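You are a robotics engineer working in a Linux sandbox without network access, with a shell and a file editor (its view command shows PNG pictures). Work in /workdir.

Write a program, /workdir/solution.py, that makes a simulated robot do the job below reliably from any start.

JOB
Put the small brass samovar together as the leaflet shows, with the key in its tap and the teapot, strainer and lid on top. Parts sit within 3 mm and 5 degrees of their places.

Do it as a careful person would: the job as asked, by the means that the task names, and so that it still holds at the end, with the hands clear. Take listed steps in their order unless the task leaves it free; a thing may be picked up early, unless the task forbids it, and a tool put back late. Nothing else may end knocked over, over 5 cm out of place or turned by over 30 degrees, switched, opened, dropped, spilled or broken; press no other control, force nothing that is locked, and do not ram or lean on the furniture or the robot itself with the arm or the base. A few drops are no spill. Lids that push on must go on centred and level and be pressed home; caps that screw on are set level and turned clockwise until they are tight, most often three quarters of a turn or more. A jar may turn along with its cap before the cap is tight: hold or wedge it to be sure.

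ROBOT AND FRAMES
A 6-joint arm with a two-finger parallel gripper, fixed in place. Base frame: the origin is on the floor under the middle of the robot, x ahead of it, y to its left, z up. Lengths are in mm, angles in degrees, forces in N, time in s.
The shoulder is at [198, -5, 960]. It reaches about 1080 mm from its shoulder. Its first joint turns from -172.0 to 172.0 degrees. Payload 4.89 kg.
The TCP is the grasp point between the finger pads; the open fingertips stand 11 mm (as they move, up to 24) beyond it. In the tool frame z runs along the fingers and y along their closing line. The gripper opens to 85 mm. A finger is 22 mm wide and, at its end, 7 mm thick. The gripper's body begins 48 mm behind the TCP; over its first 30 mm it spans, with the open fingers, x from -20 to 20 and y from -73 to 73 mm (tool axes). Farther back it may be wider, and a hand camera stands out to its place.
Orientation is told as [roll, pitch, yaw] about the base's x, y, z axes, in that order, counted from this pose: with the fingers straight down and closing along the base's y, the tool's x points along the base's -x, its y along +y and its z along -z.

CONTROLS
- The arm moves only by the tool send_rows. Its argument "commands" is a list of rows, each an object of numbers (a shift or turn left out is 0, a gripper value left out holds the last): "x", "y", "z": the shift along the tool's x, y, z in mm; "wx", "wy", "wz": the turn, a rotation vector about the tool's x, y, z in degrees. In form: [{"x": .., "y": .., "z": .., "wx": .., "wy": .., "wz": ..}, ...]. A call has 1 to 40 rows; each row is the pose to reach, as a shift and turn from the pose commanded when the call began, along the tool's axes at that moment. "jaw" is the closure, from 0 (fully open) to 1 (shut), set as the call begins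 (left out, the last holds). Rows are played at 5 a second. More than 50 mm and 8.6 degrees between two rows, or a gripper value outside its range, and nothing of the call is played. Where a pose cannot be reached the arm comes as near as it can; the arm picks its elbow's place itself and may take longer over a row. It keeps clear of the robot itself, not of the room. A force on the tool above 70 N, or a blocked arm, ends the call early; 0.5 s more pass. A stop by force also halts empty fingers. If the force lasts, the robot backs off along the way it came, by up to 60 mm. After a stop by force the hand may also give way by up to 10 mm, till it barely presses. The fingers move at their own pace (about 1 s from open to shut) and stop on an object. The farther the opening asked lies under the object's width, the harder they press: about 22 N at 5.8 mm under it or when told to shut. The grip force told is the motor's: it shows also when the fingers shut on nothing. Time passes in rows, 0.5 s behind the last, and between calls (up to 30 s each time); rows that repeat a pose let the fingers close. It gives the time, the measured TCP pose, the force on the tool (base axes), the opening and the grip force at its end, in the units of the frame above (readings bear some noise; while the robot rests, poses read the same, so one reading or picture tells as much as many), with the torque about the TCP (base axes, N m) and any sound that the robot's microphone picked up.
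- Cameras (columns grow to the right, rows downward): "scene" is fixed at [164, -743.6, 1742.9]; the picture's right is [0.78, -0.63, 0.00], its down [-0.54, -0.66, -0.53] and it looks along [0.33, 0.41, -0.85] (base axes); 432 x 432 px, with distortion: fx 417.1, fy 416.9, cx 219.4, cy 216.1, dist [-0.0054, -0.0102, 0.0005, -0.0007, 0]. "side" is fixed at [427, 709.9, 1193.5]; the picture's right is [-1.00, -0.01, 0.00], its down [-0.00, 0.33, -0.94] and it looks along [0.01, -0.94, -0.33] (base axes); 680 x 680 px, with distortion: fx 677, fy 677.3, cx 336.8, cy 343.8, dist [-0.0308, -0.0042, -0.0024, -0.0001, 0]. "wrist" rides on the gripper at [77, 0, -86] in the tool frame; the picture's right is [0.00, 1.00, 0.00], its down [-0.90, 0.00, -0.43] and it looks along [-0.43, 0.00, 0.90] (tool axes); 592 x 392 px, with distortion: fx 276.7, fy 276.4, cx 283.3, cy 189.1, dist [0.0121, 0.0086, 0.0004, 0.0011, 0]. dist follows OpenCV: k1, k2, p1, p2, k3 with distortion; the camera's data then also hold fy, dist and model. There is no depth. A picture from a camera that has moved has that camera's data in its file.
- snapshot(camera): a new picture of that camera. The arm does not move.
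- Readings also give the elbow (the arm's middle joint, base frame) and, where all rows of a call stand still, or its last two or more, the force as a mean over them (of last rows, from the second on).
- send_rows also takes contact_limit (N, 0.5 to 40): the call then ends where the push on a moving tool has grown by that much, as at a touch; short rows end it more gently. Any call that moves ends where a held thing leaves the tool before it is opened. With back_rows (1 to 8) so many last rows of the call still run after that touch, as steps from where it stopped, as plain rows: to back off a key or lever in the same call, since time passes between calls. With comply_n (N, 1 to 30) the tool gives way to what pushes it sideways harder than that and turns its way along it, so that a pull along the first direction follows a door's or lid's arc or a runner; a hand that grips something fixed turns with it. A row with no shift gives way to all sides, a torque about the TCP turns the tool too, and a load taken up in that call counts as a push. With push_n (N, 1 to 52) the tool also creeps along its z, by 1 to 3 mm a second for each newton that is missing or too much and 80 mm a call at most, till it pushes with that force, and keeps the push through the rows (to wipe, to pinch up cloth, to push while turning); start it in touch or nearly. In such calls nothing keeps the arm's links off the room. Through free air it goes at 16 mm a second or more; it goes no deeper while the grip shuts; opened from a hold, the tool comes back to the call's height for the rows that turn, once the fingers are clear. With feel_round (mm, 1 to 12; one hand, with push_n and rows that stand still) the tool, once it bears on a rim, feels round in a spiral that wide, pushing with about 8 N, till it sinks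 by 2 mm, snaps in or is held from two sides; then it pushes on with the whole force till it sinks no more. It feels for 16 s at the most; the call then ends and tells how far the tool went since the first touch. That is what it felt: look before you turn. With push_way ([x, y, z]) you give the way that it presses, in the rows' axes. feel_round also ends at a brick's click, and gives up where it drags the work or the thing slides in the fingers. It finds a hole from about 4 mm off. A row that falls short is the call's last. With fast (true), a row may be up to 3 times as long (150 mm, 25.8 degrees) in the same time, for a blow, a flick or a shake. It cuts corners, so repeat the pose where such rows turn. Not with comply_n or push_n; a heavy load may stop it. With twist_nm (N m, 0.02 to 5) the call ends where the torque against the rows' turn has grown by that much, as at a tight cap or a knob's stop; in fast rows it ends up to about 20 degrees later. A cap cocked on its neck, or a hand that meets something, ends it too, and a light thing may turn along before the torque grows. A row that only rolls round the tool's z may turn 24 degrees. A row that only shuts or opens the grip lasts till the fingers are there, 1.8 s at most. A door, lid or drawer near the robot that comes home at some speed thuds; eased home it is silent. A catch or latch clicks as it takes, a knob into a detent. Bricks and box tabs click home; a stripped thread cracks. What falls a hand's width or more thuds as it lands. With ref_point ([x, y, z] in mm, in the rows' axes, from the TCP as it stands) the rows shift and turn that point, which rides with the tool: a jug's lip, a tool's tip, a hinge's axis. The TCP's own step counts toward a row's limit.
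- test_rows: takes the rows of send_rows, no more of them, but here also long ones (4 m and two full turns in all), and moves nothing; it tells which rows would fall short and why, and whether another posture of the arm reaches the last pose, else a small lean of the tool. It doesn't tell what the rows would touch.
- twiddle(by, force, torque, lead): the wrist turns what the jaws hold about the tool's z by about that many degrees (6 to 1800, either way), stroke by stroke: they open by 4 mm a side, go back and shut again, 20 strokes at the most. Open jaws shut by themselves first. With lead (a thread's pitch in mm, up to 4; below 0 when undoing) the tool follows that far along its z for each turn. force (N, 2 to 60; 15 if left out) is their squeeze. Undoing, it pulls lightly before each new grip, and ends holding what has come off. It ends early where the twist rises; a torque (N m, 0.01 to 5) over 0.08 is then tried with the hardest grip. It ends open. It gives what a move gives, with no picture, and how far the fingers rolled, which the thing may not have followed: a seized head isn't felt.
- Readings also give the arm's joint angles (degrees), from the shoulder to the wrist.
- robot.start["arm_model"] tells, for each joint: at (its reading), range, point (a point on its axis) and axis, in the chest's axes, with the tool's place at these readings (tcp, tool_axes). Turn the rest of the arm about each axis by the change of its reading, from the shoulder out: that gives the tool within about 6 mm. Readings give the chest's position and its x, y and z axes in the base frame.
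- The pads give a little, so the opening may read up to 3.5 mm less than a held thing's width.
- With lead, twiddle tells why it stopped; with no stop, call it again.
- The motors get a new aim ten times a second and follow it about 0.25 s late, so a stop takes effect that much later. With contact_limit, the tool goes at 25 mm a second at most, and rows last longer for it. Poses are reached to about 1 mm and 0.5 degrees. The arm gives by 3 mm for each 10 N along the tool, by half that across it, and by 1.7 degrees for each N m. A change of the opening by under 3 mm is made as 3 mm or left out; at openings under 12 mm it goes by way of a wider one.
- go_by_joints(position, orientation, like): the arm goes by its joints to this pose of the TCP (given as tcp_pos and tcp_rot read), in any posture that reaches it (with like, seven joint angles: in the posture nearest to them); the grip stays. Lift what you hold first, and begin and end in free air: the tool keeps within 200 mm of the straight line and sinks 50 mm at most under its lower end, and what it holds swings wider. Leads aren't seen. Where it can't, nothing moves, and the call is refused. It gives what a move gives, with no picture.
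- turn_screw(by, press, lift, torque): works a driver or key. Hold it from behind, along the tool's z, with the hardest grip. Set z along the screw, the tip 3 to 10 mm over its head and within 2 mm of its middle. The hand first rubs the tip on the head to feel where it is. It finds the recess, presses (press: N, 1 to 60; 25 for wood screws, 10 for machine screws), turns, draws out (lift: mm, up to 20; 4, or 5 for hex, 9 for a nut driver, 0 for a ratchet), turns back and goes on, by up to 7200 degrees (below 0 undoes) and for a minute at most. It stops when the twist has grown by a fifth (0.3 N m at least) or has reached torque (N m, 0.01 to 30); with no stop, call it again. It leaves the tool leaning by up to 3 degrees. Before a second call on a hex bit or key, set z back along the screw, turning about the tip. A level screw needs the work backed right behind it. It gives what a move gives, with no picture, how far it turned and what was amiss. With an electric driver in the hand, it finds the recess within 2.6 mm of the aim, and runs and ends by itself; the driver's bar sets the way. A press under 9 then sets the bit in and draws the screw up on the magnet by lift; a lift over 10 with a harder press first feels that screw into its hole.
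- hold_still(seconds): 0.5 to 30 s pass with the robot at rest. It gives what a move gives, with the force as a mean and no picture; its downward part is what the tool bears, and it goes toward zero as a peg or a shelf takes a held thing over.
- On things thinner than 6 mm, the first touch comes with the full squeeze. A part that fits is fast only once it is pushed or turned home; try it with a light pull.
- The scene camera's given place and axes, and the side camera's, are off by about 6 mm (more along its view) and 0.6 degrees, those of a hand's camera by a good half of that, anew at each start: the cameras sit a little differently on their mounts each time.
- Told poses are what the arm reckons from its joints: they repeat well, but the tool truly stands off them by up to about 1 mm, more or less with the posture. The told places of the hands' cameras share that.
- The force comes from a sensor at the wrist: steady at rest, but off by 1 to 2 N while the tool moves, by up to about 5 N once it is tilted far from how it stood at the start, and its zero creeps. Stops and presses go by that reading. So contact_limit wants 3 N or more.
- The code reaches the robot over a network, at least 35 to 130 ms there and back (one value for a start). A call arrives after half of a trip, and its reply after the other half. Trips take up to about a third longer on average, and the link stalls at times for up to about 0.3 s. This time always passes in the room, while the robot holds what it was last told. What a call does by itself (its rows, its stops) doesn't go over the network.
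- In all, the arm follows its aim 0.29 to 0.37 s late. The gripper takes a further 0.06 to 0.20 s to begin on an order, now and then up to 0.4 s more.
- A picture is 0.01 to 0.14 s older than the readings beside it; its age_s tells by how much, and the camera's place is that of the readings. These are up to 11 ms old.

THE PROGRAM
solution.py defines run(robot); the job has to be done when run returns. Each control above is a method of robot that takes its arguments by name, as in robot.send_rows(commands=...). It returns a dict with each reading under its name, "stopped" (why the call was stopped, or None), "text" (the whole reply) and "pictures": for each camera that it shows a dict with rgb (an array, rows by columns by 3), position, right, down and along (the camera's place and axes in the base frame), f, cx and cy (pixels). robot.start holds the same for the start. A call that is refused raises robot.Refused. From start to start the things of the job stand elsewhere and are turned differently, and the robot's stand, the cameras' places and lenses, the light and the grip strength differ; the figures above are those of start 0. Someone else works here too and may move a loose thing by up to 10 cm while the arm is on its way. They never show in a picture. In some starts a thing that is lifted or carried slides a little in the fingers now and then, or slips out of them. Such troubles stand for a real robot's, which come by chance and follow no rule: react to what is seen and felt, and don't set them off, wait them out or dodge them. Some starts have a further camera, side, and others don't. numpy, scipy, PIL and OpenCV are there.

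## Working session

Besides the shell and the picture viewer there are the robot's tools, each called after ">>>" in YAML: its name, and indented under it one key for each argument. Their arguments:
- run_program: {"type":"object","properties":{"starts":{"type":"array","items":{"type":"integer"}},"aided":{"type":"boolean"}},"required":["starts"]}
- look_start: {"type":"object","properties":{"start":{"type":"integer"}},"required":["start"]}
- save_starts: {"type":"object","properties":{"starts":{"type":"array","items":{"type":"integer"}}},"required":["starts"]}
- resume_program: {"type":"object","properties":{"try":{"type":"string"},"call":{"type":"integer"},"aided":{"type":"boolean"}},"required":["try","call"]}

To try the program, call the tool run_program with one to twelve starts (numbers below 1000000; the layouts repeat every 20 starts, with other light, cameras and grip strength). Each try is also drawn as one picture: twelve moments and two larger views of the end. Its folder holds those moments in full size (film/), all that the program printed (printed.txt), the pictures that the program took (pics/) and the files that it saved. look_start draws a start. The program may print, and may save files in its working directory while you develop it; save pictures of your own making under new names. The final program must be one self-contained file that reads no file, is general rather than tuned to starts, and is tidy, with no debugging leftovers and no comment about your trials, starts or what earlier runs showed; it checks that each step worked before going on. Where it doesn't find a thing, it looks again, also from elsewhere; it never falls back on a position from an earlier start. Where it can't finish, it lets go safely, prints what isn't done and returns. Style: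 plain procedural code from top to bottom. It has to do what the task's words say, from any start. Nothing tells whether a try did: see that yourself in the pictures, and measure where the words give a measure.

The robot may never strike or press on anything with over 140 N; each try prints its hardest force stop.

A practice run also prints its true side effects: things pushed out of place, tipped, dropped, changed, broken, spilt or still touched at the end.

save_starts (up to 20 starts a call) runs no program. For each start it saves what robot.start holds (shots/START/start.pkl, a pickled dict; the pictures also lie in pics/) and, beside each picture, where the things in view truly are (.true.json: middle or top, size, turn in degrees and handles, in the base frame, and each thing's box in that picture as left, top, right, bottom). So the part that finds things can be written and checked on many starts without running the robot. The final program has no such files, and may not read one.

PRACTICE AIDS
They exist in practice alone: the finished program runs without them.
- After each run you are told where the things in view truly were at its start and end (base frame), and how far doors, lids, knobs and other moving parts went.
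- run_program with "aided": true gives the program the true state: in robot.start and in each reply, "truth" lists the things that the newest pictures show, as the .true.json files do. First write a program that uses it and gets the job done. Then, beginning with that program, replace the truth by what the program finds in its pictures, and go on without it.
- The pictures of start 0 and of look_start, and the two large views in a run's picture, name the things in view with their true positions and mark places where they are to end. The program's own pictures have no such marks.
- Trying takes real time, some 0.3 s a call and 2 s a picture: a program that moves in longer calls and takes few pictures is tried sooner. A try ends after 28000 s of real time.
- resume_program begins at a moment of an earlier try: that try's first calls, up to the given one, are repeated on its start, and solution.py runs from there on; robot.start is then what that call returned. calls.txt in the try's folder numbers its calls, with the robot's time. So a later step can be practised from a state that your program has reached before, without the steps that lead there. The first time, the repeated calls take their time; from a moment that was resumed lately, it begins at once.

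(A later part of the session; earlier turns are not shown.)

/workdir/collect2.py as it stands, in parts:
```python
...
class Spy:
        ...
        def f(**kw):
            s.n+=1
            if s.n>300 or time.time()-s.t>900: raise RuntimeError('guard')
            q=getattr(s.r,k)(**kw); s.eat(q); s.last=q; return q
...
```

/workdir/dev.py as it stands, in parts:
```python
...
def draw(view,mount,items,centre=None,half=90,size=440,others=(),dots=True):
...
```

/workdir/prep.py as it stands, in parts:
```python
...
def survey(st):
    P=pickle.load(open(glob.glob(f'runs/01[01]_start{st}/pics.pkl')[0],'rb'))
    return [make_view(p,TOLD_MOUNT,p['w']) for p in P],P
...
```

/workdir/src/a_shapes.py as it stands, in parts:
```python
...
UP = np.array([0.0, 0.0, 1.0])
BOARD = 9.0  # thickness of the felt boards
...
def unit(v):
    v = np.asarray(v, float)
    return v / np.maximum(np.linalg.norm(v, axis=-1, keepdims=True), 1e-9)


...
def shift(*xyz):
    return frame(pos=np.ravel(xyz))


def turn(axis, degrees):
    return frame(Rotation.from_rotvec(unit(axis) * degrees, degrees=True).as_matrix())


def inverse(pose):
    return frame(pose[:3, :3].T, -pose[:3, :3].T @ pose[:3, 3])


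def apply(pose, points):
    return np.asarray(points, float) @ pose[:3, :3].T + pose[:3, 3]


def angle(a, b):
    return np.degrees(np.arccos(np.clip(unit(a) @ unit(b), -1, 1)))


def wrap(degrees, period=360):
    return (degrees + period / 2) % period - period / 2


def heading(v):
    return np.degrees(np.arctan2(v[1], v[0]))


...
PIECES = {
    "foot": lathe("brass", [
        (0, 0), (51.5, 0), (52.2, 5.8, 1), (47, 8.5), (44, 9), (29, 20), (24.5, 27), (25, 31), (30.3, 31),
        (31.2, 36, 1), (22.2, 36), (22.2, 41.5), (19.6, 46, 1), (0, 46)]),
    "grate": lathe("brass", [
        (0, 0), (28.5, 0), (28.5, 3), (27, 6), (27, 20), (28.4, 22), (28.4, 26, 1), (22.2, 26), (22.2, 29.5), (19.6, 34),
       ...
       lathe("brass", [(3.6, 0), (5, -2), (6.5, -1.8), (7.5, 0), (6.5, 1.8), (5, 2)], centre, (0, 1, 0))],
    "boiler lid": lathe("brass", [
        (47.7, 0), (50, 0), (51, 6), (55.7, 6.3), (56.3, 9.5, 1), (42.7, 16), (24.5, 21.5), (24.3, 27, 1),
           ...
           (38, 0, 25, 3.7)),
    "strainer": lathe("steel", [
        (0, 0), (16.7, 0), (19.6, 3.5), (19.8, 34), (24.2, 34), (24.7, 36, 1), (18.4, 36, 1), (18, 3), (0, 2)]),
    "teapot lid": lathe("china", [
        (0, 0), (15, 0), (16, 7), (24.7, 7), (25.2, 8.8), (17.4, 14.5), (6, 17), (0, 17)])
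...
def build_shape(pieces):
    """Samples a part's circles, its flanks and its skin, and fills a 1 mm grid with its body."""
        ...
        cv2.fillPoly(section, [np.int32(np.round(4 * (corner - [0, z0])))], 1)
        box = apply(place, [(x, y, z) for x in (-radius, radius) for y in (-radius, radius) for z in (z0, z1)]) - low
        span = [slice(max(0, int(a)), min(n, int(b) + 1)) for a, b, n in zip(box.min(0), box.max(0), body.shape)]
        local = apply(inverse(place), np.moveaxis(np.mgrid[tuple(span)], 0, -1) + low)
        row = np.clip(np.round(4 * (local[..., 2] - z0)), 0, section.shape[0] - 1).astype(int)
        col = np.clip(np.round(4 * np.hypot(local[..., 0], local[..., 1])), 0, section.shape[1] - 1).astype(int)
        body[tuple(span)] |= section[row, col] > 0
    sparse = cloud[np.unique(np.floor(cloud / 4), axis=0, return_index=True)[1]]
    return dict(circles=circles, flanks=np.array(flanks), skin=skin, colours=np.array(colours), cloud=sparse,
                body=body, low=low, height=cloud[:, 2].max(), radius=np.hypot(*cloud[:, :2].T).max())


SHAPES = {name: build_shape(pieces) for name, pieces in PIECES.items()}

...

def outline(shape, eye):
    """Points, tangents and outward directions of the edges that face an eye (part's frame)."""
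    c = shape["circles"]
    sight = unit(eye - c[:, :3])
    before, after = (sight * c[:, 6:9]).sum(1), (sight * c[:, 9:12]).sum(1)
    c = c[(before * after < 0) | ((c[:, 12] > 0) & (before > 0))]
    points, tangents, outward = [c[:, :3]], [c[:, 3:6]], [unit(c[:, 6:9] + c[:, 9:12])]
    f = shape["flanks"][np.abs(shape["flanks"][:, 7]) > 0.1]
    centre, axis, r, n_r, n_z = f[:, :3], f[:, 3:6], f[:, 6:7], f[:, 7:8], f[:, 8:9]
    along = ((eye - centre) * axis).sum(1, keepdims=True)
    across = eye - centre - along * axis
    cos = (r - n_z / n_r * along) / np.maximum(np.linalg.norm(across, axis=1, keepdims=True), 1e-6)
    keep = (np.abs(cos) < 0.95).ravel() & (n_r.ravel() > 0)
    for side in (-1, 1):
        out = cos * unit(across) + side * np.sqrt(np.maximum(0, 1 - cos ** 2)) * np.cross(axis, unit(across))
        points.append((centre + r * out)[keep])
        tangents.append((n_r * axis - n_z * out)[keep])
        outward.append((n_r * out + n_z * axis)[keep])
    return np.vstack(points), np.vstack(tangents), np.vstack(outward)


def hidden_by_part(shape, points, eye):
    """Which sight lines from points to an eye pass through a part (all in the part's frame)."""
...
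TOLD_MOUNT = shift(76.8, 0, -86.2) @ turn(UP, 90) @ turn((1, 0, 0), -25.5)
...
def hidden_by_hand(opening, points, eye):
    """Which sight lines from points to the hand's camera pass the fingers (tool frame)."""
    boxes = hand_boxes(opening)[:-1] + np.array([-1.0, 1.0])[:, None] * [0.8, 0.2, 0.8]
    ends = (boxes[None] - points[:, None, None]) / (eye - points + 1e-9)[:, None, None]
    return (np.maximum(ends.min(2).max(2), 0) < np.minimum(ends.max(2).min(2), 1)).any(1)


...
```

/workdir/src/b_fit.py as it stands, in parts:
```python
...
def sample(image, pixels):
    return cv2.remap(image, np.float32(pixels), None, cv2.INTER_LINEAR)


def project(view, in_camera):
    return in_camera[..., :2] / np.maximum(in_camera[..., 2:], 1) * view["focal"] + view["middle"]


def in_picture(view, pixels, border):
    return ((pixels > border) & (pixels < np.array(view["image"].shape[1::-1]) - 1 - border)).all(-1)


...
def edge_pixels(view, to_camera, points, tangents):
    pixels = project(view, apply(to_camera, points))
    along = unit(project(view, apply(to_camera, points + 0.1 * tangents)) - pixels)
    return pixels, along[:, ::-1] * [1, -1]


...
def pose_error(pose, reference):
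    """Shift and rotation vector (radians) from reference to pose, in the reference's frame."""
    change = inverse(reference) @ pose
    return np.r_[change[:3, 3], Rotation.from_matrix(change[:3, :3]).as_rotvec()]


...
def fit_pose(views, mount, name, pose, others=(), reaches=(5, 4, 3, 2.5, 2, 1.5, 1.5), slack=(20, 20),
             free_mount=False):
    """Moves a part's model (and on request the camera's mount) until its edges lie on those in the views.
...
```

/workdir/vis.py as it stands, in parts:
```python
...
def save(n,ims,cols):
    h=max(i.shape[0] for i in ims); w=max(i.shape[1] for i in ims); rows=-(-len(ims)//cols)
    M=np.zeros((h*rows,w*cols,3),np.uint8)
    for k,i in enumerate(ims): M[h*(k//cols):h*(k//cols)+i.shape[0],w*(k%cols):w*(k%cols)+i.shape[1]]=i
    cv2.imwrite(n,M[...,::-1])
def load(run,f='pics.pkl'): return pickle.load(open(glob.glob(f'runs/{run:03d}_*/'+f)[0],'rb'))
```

View /workdir/v/a.png

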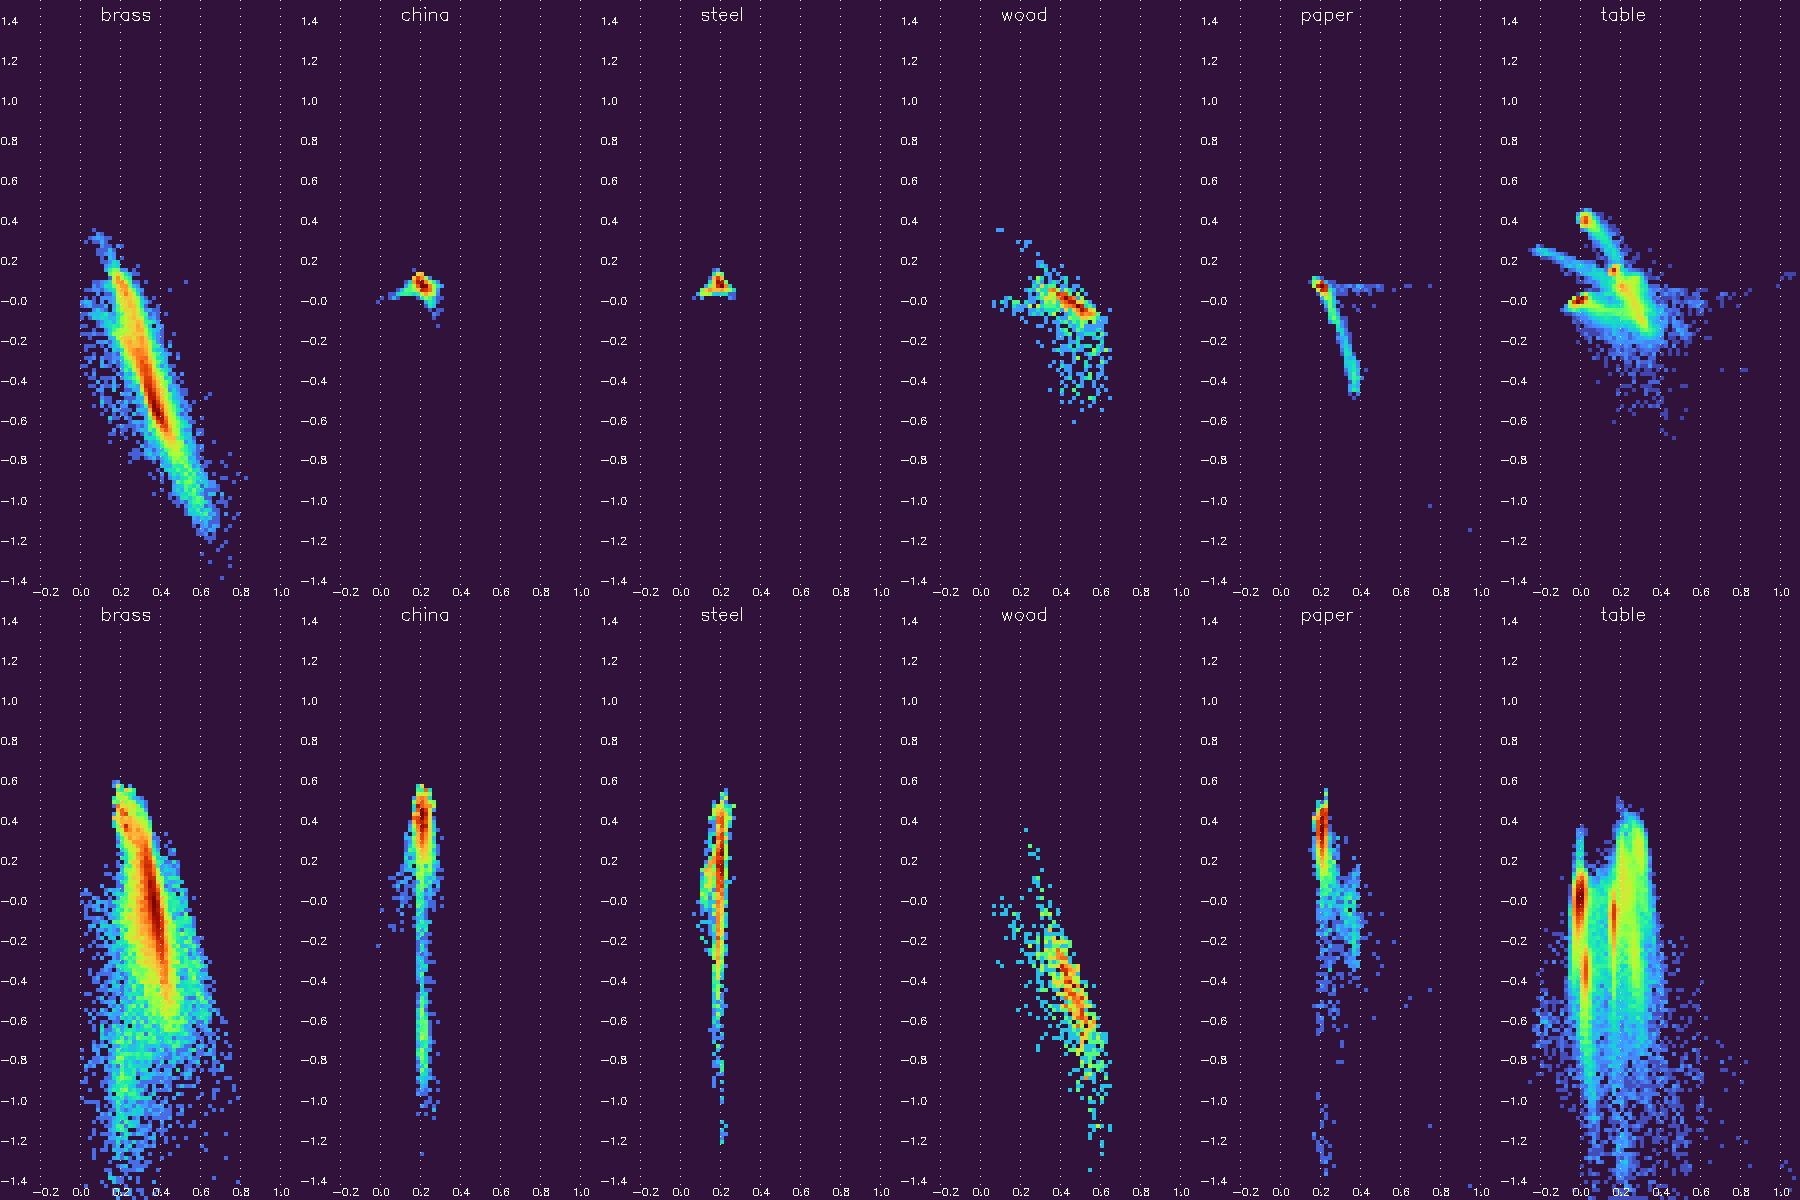

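```bash
cd /workdir; python3 - <<'E'
s=open('src/a_shapes.py').read()
s=s.replace('"china"','"pale"').replace('"steel"','"pale"')
a=s.index('SHAPES = {name'); b=s.index('def outline')
s=s[:a]+'''def build_leaflet(half=210, foot=96, ridge=39, height=265):
    """The leaflet stands like a tent; only its front is matched."""
    slope, normal = np.array([0, foot + ridge, height]), unit([0, -height, foot + ridge])
    corners = np.array([(-half, -foot, 0), (half, -foot, 0), (half, ridge, height), (-half, ridge, height)], float)
    edges = [np.r_[point, unit(b - a), normal, np.cross(unit(b - a), normal), 1]
             for a, b in zip(corners, np.roll(corners, -1, 0)) for point in np.linspace(a, b, 40)[1:-1]]
    front = np.array([(x, -foot, 0) + f * slope for x in np.linspace(-half, half, 43) for f in np.linspace(0, 1, 31)])
    back = front + np.outer(1 - front[:, 2] / height, (0, 2 * foot, 0))
    return dict(circles=np.array(edges), flanks=np.zeros((0, 9)), skin=np.c_[front, np.tile(normal, (len(front), 1))],
                colours=np.full(len(front), "pale"), cloud=np.vstack([front, back]), spacing=10,
                body=np.zeros((2, 2, 2), bool), low=np.zeros(3), height=height, radius=half)


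SHAPES = {name: build_shape(pieces) for name, pieces in PIECES.items()} | {"leaflet": build_leaflet()}
PERIOD = {"boiler": 360, "key": 180, "boiler lid": 180, "teapot": 360}  # of the parts that are not round


'''+s[b:]
s=s.replace('''cloud=sparse,
                body=body''','''cloud=sparse,
                spacing=4, body=body''')
open('src/a_shapes.py','w').write(s)
E
cat > src/c_find.py <<'E'


# ---------------------------------------------------------------- finding things

WORK_AREA = np.array([(220, -900), (1000, 480)])  # the corners of all that is searched


def plane_points(corners, z, step):
    x, y = np.mgrid[corners[0][0]:corners[1][0]:step, corners[0][1]:corners[1][1]:step]
    return np.dstack([x, y, np.full(x.shape, float(z))])


def seen_at(s, view, image, points):
    """Samples an image that belongs to a view where it shows the points (rows by columns by 3)."""
    return sample(image, project(view, apply(inverse(view["tool"] @ s["mount"]), points)))


def cloth_colour(s, views):
    """The green cloth's colour, by which the light's cast is taken out."""
    points = plane_points(WORK_AREA, s["table"], 8)
    logs = np.log(np.vstack([seen_at(s, v, np.maximum(v["image"], 0), points).reshape(-1, 3) for v in views]) + 10)
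    return np.median(logs[logs[:, 1] - (logs[:, 0] + logs[:, 2]) / 2 > 0.11], 0)


def clues(s, view, known):
    """A view's edges and colours, blanked where the hand and the known (name, pose) things show."""
    height, width = view["image"].shape[:2]
    rays = (np.dstack(np.meshgrid(np.arange(2, width, 4), np.arange(2, height, 4))) - view["middle"]) / view["focal"]
    points = apply(s["mount"], 300 * np.dstack([rays, np.ones(rays.shape[:2])])).reshape(-1, 3)
    taken = cv2.resize(np.uint8(hidden_by_hand(view["opening"], points, s["mount"][:3, 3])).reshape(rays.shape[:2]),
                       (width, height), interpolation=cv2.INTER_NEAREST)
    for name, pose in known:
        points = apply(inverse(view["tool"] @ s["mount"]) @ pose, SHAPES[name]["cloud"])
        points = points[points[:, 2] > 30]
        pixels = project(view, points)
        inside = in_picture(view, pixels, -20)
        sizes = 0.7 * SHAPES[name]["spacing"] * view["focal"][0] / points[inside, 2] + 1.5
        for pixel, size in zip(np.round(pixels[inside]).astype(int).tolist(), sizes.astype(int).tolist()):
            cv2.circle(taken, pixel, size, 1, -1)
    free = np.float32(taken == 0)
    logs = np.log(np.maximum(view["image"], 0) + 10) - np.float32(s["cloth"])
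    red, blue = logs[..., 0] - logs[..., 1], logs[..., 2] - logs[..., 1]

    def near(r, b, spread):
        return free * np.exp(-((red - r) ** 2 + (blue - b) ** 2) / spread ** 2)

    return dict(view, free=free, edges=view["edges"] * free[..., None], cloth=near(0, 0, 0.07),
                brass=free * np.clip((-blue - 0.08) / 0.15, 0, 1) * (red > 0.1), pale=near(0.205, 0.085, 0.055),
                wood=near(0.45, -0.03, 0.14), pine=near(0.32, -0.06, 0.08))


def colour_map(s, views, colour, points):
    """How well the views agree that the points have a colour."""
    return (sum(seen_at(s, view, view[colour], points) for view in views)
            / (sum(seen_at(s, view, view["free"], points) for view in views) + 0.3))


def cloth_outline(s, views):
    points = plane_points(WORK_AREA, s["table"], 8)
    green = cv2.erode(colour_map(s, [clues(s, view, []) for view in views], "cloth", points), np.ones((3, 3))) > 0.4
    return cv2.convexHull(np.float32(points[green][:, :2]))


def inside_cloth(s, point):
    return cv2.pointPolygonTest(s["cloth outline"], (float(point[0]), float(point[1])), True)


def likely_spots(s, views, name, count):
    """Where on the table most of a part's colour shows."""
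    shape = SHAPES[name]
    points = plane_points(WORK_AREA, s["table"] + BOARD / 2 + 0.7 * shape["height"], 4)
    found = colour_map(s, views, shape["colours"][0], points)
    size = min(shape["radius"], 50) / 4
    found = cv2.GaussianBlur(found, (0, 0), 0.6 * size)
    peaks = (found == cv2.dilate(found, np.ones((2 * int(size) + 1,) * 2))) & (found > 0.06)
    spots = points[peaks][np.argsort(-found[peaks])]
    return [spot[:2] for spot in spots if inside_cloth(s, spot) > -12][:count]


def search(s, views, name, poses, radius, step):
    """The best of the poses, each shifted sideways within radius, and its score by edges and colours."""
    shape = SHAPES[name]
    shifts = plane_points([(-radius, -radius), (radius + 0.1, radius + 0.1)], 0, step).reshape(-1, 1, 3)
    best = (-1, None)
    for pose in poses:
        edge, colour = np.zeros((2, len(shifts))), np.zeros((2, len(shifts)))
        for view in views:
            to_camera = inverse(view["tool"] @ s["mount"]) @ pose
            if not in_picture(view, project(view, to_camera[:3, 3]), -1.2 * (radius + shape["radius"])):
                continue
            eye, skin = inverse(to_camera)[:3, 3], shape["skin"]
            points, tangents, outward = outline(shape, eye)
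            rim = np.arange(0, len(points), 1 + len(points) // 200)
            rim = rim[~hidden_by_part(shape, (points + 1.1 * outward)[rim], eye)]
            top = np.flatnonzero((skin[:, 3:] @ unit(eye) > 0.5) & (skin[:, 3:] @ pose[2, :3] > 0.2))
            top = top[::1 + len(top) // 100]
            top = top[~hidden_by_part(shape, skin[top, :3] + skin[top, 3:], eye)]
            if min(len(rim), len(top)) < 3:
                continue
            n = edge_pixels(view, to_camera, points[rim], tangents[rim])[1]
            doubled = np.c_[n[:, 0] ** 2 - n[:, 1] ** 2, 2 * n[:, 0] * n[:, 1]]
            where = project(view, np.float32(apply(to_camera, np.vstack([points[rim], skin[top, :3]])))
                            + np.float32(shifts @ (pose[:3, :3] @ to_camera[:3, :3].T)))
            free, on_rim, on_top = sample(view["free"], where), where[:, :len(rim)], where[:, len(rim):]
            edge += (sample(view["edges"], on_rim) * doubled).sum(2).mean(1), free[:, :len(rim)].mean(1)
            tints = shape["colours"][top]
            colour += (sum(sample(view[tint], on_top[:, tints == tint]).sum(1) for tint in set(tints)) / len(top),
                       free[:, len(rim):].mean(1))
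        scores = edge[0] / (edge[1] + 0.4) * colour[0] / (colour[1] + 0.4)
        if scores.max() > best[0]:
            best = (scores.max(), shift(shifts[scores.argmax()]) @ pose)
    return best


def spun(name, pose, step=15):
    return [pose @ turn(UP, yaw) for yaw in np.arange(0, PERIOD.get(name, step), step)]


def settle(s, views, name, pose, radius):
    """Searches around a pose, in place, lean and turn, and fits the part there. Returns score and pose."""
    middle = shift(0, 0, SHAPES[name]["height"] / 2)
    upright = shift(*(pose @ middle)[:2, 3], s["table"]) @ turn(UP, heading(pose[:3, 0]))
    levels = {"foot": [0], "key": [0, BOARD, BOARD + 5]}.get(name, [0, BOARD])
    poses = [shift(0, 0, z) @ upright for z in levels]
    if name in ("grate", "boiler lid", "crown", "teapot", "strainer", "teapot lid"):
        lean = 9 if name == "boiler lid" else 19
        poses += [shift(0, 0, 6) @ upright @ middle @ turn((np.cos(a), np.sin(a), 0), lean) @ inverse(middle)
                  for a in np.radians(np.arange(0, 360, 45))]
    if name == "key":
        poses = [turned for pose in poses for turned in spun(name, pose, 22.5)]
    score, pose = search(s, views, name, poses, radius, 2)
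    if name in PERIOD:
        score, pose = search(s, views, name, spun(name, pose, 10), 2, 2)
    slack = (5, 1) if name in ("foot", "key", "holder") else (5, 8)
    pose = fit_pose(views, s["mount"], name, pose, reaches=(3, 3, 2, 2, 1.5, 1.5), slack=slack)[0]
    return search(s, views, name, [pose], 0, 1)[0], pose


def others(s, name):
    return [(other, pose) for other, pose in s["poses"].items() if other != name]


def detect(s, views, name, count=4):
    """The likeliest poses of a part anywhere on the table, best first, as (score, pose)."""
    views = [clues(s, view, others(s, name)) for view in views]
    found = [settle(s, views, name, shift(*spot, s["table"]), 10 + 2 * round(min(SHAPES[name]["radius"], 60) / 8))
             for spot in likely_spots(s, views, name, count)]
    return sorted(found, key=lambda item: -item[0])


def detect_leaflet(s, views):
    views = [clues(s, view, []) for view in views]
    for view in views:
        view["edges"] = cv2.GaussianBlur(view["edges"], (0, 0), 3)
    poses = [shift(x, y, s["table"]) @ turn(UP, yaw) for x in (850, 1050) for y in (-450, -250, -50)
             for yaw in range(-120, -59, 5)]
    score, pose = search(s, views, "leaflet", poses, 100, 10)
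    pose = fit_pose(views, s["mount"], "leaflet", pose, reaches=(10, 6, 6, 4, 3, 3), slack=(20, 20, 3, 1, 1, 10))[0]
    return score, pose
E
cat > t11.py <<'E'
from prep import *
import sys
G=pickle.load(open('prep.pkl','rb'))
for st in map(int,sys.argv[1:]):
    V,P=survey(st); V=V[:8]; Z=G[st]['poses']; t0=time.time()
    s=dict(mount=TOLD_MOUNT,table=740,poses={}); s['cloth']=cloth_colour(s,V); s['cloth outline']=cloth_outline(s,V)
    sc,p=detect_leaflet(s,V); s['poses']['leaflet']=p; e=pose_error(p,Z['leaflet']); o=f'{st} leaf {sc:.2f} {e[0]:.0f},{e[1]:.0f},{e[5]*57:.0f} {time.time()-t0:.0f}s'
    for n in ['boiler','foot','boiler lid','teapot','grate','crown','teapot lid','strainer','key','holder']:
        if n=='boiler lid': s['mount']=G[st]['mount']
        F=detect(s,V,n)
        if not F: o+=f' | {n} NONE'; continue
        s['poses'][n]=p=F[0][1]; mid=shift(0,0,SHAPES[n]['height']/2)
        nxt=max([f[0] for f in F if np.linalg.norm((f[1]-p)[:3,3])>15]+[0])
        o+=f" | {n[:3]+n[-1]} {F[0][0]*100:.0f}/{nxt*100:.0f}"
        if n in Z:
            d=np.linalg.norm((p@mid-Z[n]@mid)[:3,3]); a=angle(p[:3,2],Z[n][:3,2]); y=wrap(np.degrees(pose_error(p,Z[n])[5]),PERIOD.get(n,1))
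            if d>(9 if n in('boiler','foot') else 3) or a>5 or abs(y)>6: o+=f' !!{d:.0f},{a:.0f},{y:.0f}'
    print(o,f'{time.time()-t0:.0f}s',flush=True)
E
export OMP_NUM_THREADS=1 OPENBLAS_NUM_THREADS=1; (timeout 560 python3 t11.py $(seq 40 49) > /tmp/a.txt 2>&1 & timeout 560 python3 t11.py $(seq 50 59) > /tmp/b.txt 2>&1; wait); cat /tmp/a.txt /tmp/b.txt
```

```text
40 leaf 0.23 5,1,-0 5s | boir 37/2 | foot 53/28 | boid 61/7 | teat 41/5 !!1,1,-179 | grae 37/24 | cron 47/2 | tead 51/19 | strr 48/7 | keyy 17/14 | holr 37/2 21s
41 leaf 0.26 -3,-2,0 5s | boir 34/3 | foot 48/29 | boid 61/7 | teat 45/8 | grae 40/23 | cron 45/2 | tead 61/19 | strr 55/6 | keyy 11/4 !!1,0,-9 | holr 48/3 24s
42 leaf 0.19 5,-2,-0 5s | boir 32/3 | foot 52/26 | boid 60/7 | teat 41/4 | grae 38/25 | cron 48/2 | tead 50/16 | strr 52/5 | keyy 13/12 !!308,0,-73 | holr 41/3 23s
43 leaf 0.21 4,2,-1 6s | boir 30/3 | foot 56/29 | boid 59/7 | teat 40/7 !!4,1,-0 | grae 37/29 | cron 56/5 | tead 53/14 | strr 46/4 | keyy 20/6 | holr 34/3 24s
44 leaf 0.24 -4,2,0 6s | boir 32/2 !!9,0,-1 | foot 52/24 | boid 60/8 | teat 51/8 | grae 35/22 | cron 42/2 | tead 53/17 | strr 51/7 | keyy 17/7 | holr 31/2 28s
45 leaf 0.20 -1,-1,0 6s | boir 43/3 | foot 56/27 | boid 61/6 | teat 46/3 | grae 36/27 | cron 50/1 | tead 33/13 | strr 45/5 | keyy 16/4 | holr 48/2 28s
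46 leaf 0.23 -2,0,0 6s | boir 34/5 | foot 58/27 | boid 64/6 | teat 31/9 !!2,2,6 | grae 33/31 | cron 46/4 | tead 53/17 | strr 57/8 | keyy 13/5 | holr 47/5 25s
47 leaf 0.21 3,-1,0 5s | boir 36/2 !!9,1,-1 | foot 59/27 | boid 59/6 | teat 44/10 | grae 32/24 !!438,12,-0 | cron 22/3 !!436,21,0 | tead 54/16 | strr 61/5 | keyy 11/6 !!7,0,-12 | holr 51/3 25s
48 leaf 0.24 -2,1,-0 6s | boir 36/3 | foot 50/24 | boid 60/6 | teat 50/4 | grae 36/23 | cron 51/2 | tead 59/15 | strr 39/3 | keyy 14/5 | holr 43/5 27s
49 leaf 0.15 4,-4,-0 6s | boir 33/4 !!5,0,-177 | foot 58/24 | boid 60/5 | teat 42/4 | grae 36/29 | cron 46/2 | tead 47/15 | strr 26/5 | keyy 17/11 | holr 37/2 25s
50 leaf 0.20 1,-5,0 5s | boir 25/5 | foot 50/25 | boid 58/6 | teat 46/6 | grae 38/28 | cron 47/2 | tead 46/18 !!5,3,0 | strr 40/7 | keyy 15/6 | holr 3/2 21s
51 leaf 0.19 0,-2,0 5s | boir 42/4 !!8,0,-179 | foot 57/25 | boid 57/7 | teat 52/7 | grae 38/23 | cron 51/2 | tead 51/17 | strr 55/4 | keyy 18/14 | holr 44/2 26s
52 leaf 0.25 0,-2,0 5s | boir 42/4 | foot 57/25 | boid 61/6 | teat 39/11 | grae 35/28 | cron 55/2 | tead 24/10 !!124,21,-0 | strr 12/7 !!118,4,0 | keyy 14/3 | holr 40/6 25s
53 leaf 0.22 4,0,-0 6s | boir 41/2 | foot 56/29 | boid 56/6 | teat 49/4 | grae 35/30 | cron 53/2 !!2,12,0 | tead 53/14 | strr 47/2 | keyy 8/3 !!4,1,4 | holr 35/4 27s
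54 leaf 0.22 1,-0,0 6s | boir 28/4 | foot 60/27 | boid 55/5 | teat 39/10 | grae 36/31 | cron 41/1 | tead 32/21 | strr 56/5 | keyy 12/3 !!2,0,-46 | holr 42/5 27s
55 leaf 0.21 -4,2,0 6s | boir 34/3 | foot 52/27 | boid 57/6 | teat 48/5 | grae 29/27 | cron 52/2 | tead 55/16 | strr 37/6 | keyy 17/3 | holr 7/4 27s
56 leaf 0.24 -4,-6,0 6s | boir 35/4 | foot 54/26 | boid 59/7 | teat 48/6 | grae 34/29 | cron 56/1 | tead 46/16 | strr 53/6 | keyy 19/4 !!3,0,-1 | holr 45/5 28s
57 leaf 0.17 -2,0,-0 6s | boir 40/3 | foot 61/25 | boid 60/6 | teat 39/4 | grae 26/25 !!606,21,-0 | cron 21/1 !!601,19,-0 | tead 37/17 | strr 45/5 | keyy 20/5 | holr 45/4 25s
58 leaf 0.22 2,4,-0 5s | boir 34/5 | foot 56/26 | boid 58/9 | teat 43/7 | grae 34/26 | cron 50/1 | tead 48/18 | strr 44/8 | keyy 18/3 | holr 45/2 27s
59 leaf 0.20 7,-8,-1 5s | boir 26/5 | foot 46/27 | boid 59/6 | teat 42/7 | grae 38/26 | cron 42/3 | tead 43/15 | strr 32/3 | keyy 18/8 | holr 12/4 23s
```

```bash
cd /workdir; sed -i "s/\['boiler','foot','boiler lid','teapot','grate','crown','teapot lid','strainer','key','holder'\]/['boiler','foot','boiler lid','teapot','crown','grate','strainer','teapot lid','holder','key']/; s/^        nxt=max/        if n=='holder' and F[0][0]<.2: del s['poses'][n]\n        if n in('key','holder'): ALL.extend((st,n,f) for f in F[:2])\n        nxt=max/; s/^for st in map/ALL=[]\nfor st in map/" t11.py; echo "pickle.dump(ALL,open(f'/tmp/all{sys.argv[1]}.pkl','wb'))" >> t11.py
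export OMP_NUM_THREADS=1 OPENBLAS_NUM_THREADS=1; (timeout 560 python3 t11.py 40 42 47 49 50 51 > /tmp/a.txt 2>&1 & timeout 560 python3 t11.py 52 53 54 55 57 59 > /tmp/b.txt 2>&1; wait); cut -d'|' -f1,6- /tmp/a.txt /tmp/b.txt
cat > t12.py <<'E'
from prep import *
G=pickle.load(open('prep.pkl','rb')); A=pickle.load(open('/tmp/all40.pkl','rb'))+pickle.load(open('/tmp/all52.pkl','rb')); o=[]
for st in (40,42,47,50,51,53,54,55,59):
    V,P=survey(st); M=G[st]['mount']
    for s_,n,(sc,p) in A:
        if s_==st and n=='key':
            v=min(V[:8],key=lambda v:np.linalg.norm(project(v,apply(inverse(v['tool']@M),p[:3,3]))-[283,140]))
            im=draw(v,M,[(n,p)],half=45,size=250); cv2.putText(im,f'{st} {sc:.2f}',(4,16),0,.5,(255,255,255)); o.append(im)
save('v/a.png',o,6)
E
python3 t12.py
```

```text
40 leaf 0.23 5,1,-0 6s | cron 47/22 | grae 37/3 | strr 48/8 | tead 51/6 | holr 33/2 | keyy 17/14 27s
42 leaf 0.19 5,-2,-0 6s | cron 48/25 | grae 38/2 | strr 52/15 | tead 50/5 | holr 41/3 | keyy 13/12 !!308,0,-73 27s
47 leaf 0.21 3,-1,0 6s | cron 52/22 | grae 24/4 !!8,16,-0 | strr 61/19 | tead 54/5 | holr 50/3 | keyy 11/6 !!7,0,-12 26s
49 leaf 0.15 4,-4,-0 6s | cron 46/20 | grae 36/2 | strr 26/13 | tead 47/6 | holr 37/2 | keyy 17/11 28s
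50 leaf 0.20 1,-5,0 6s | cron 47/25 | grae 38/1 | strr 40/12 | tead 46/10 !!5,3,0 | holr 3/2 | keyy 15/6 23s
51 leaf 0.19 0,-2,0 5s | cron 51/24 | grae 38/2 | strr 55/15 | tead 51/2 | holr 44/2 | keyy 18/14 28s
52 leaf 0.25 0,-2,0 6s | cron 55/21 | grae 35/2 | strr 56/7 | tead 37/10 | holr 40/6 | keyy 14/3 26s
53 leaf 0.22 4,0,-0 6s | cron 53/22 !!2,12,0 | grae 35/1 | strr 47/18 | tead 53/3 | holr 35/4 | keyy 8/3 !!4,1,4 29s
54 leaf 0.22 1,-0,0 6s | cron 41/24 | grae 36/2 | strr 56/11 | tead 32/5 | holr 42/5 | keyy 12/3 !!2,0,-46 26s
55 leaf 0.21 -4,2,0 6s | cron 52/19 | grae 29/1 | strr 37/19 | tead 55/9 | holr 7/4 | keyy 17/3 26s
57 leaf 0.17 -2,0,-0 6s | cron 43/21 | grae 25/2 !!6,17,-0 | strr 45/13 | tead 37/6 | holr 45/4 | keyy 20/5 22s
59 leaf 0.20 7,-8,-1 5s | cron 42/22 | grae 38/8 | strr 32/11 | tead 43/7 | holr 12/4 | keyy 18/8 26s
```

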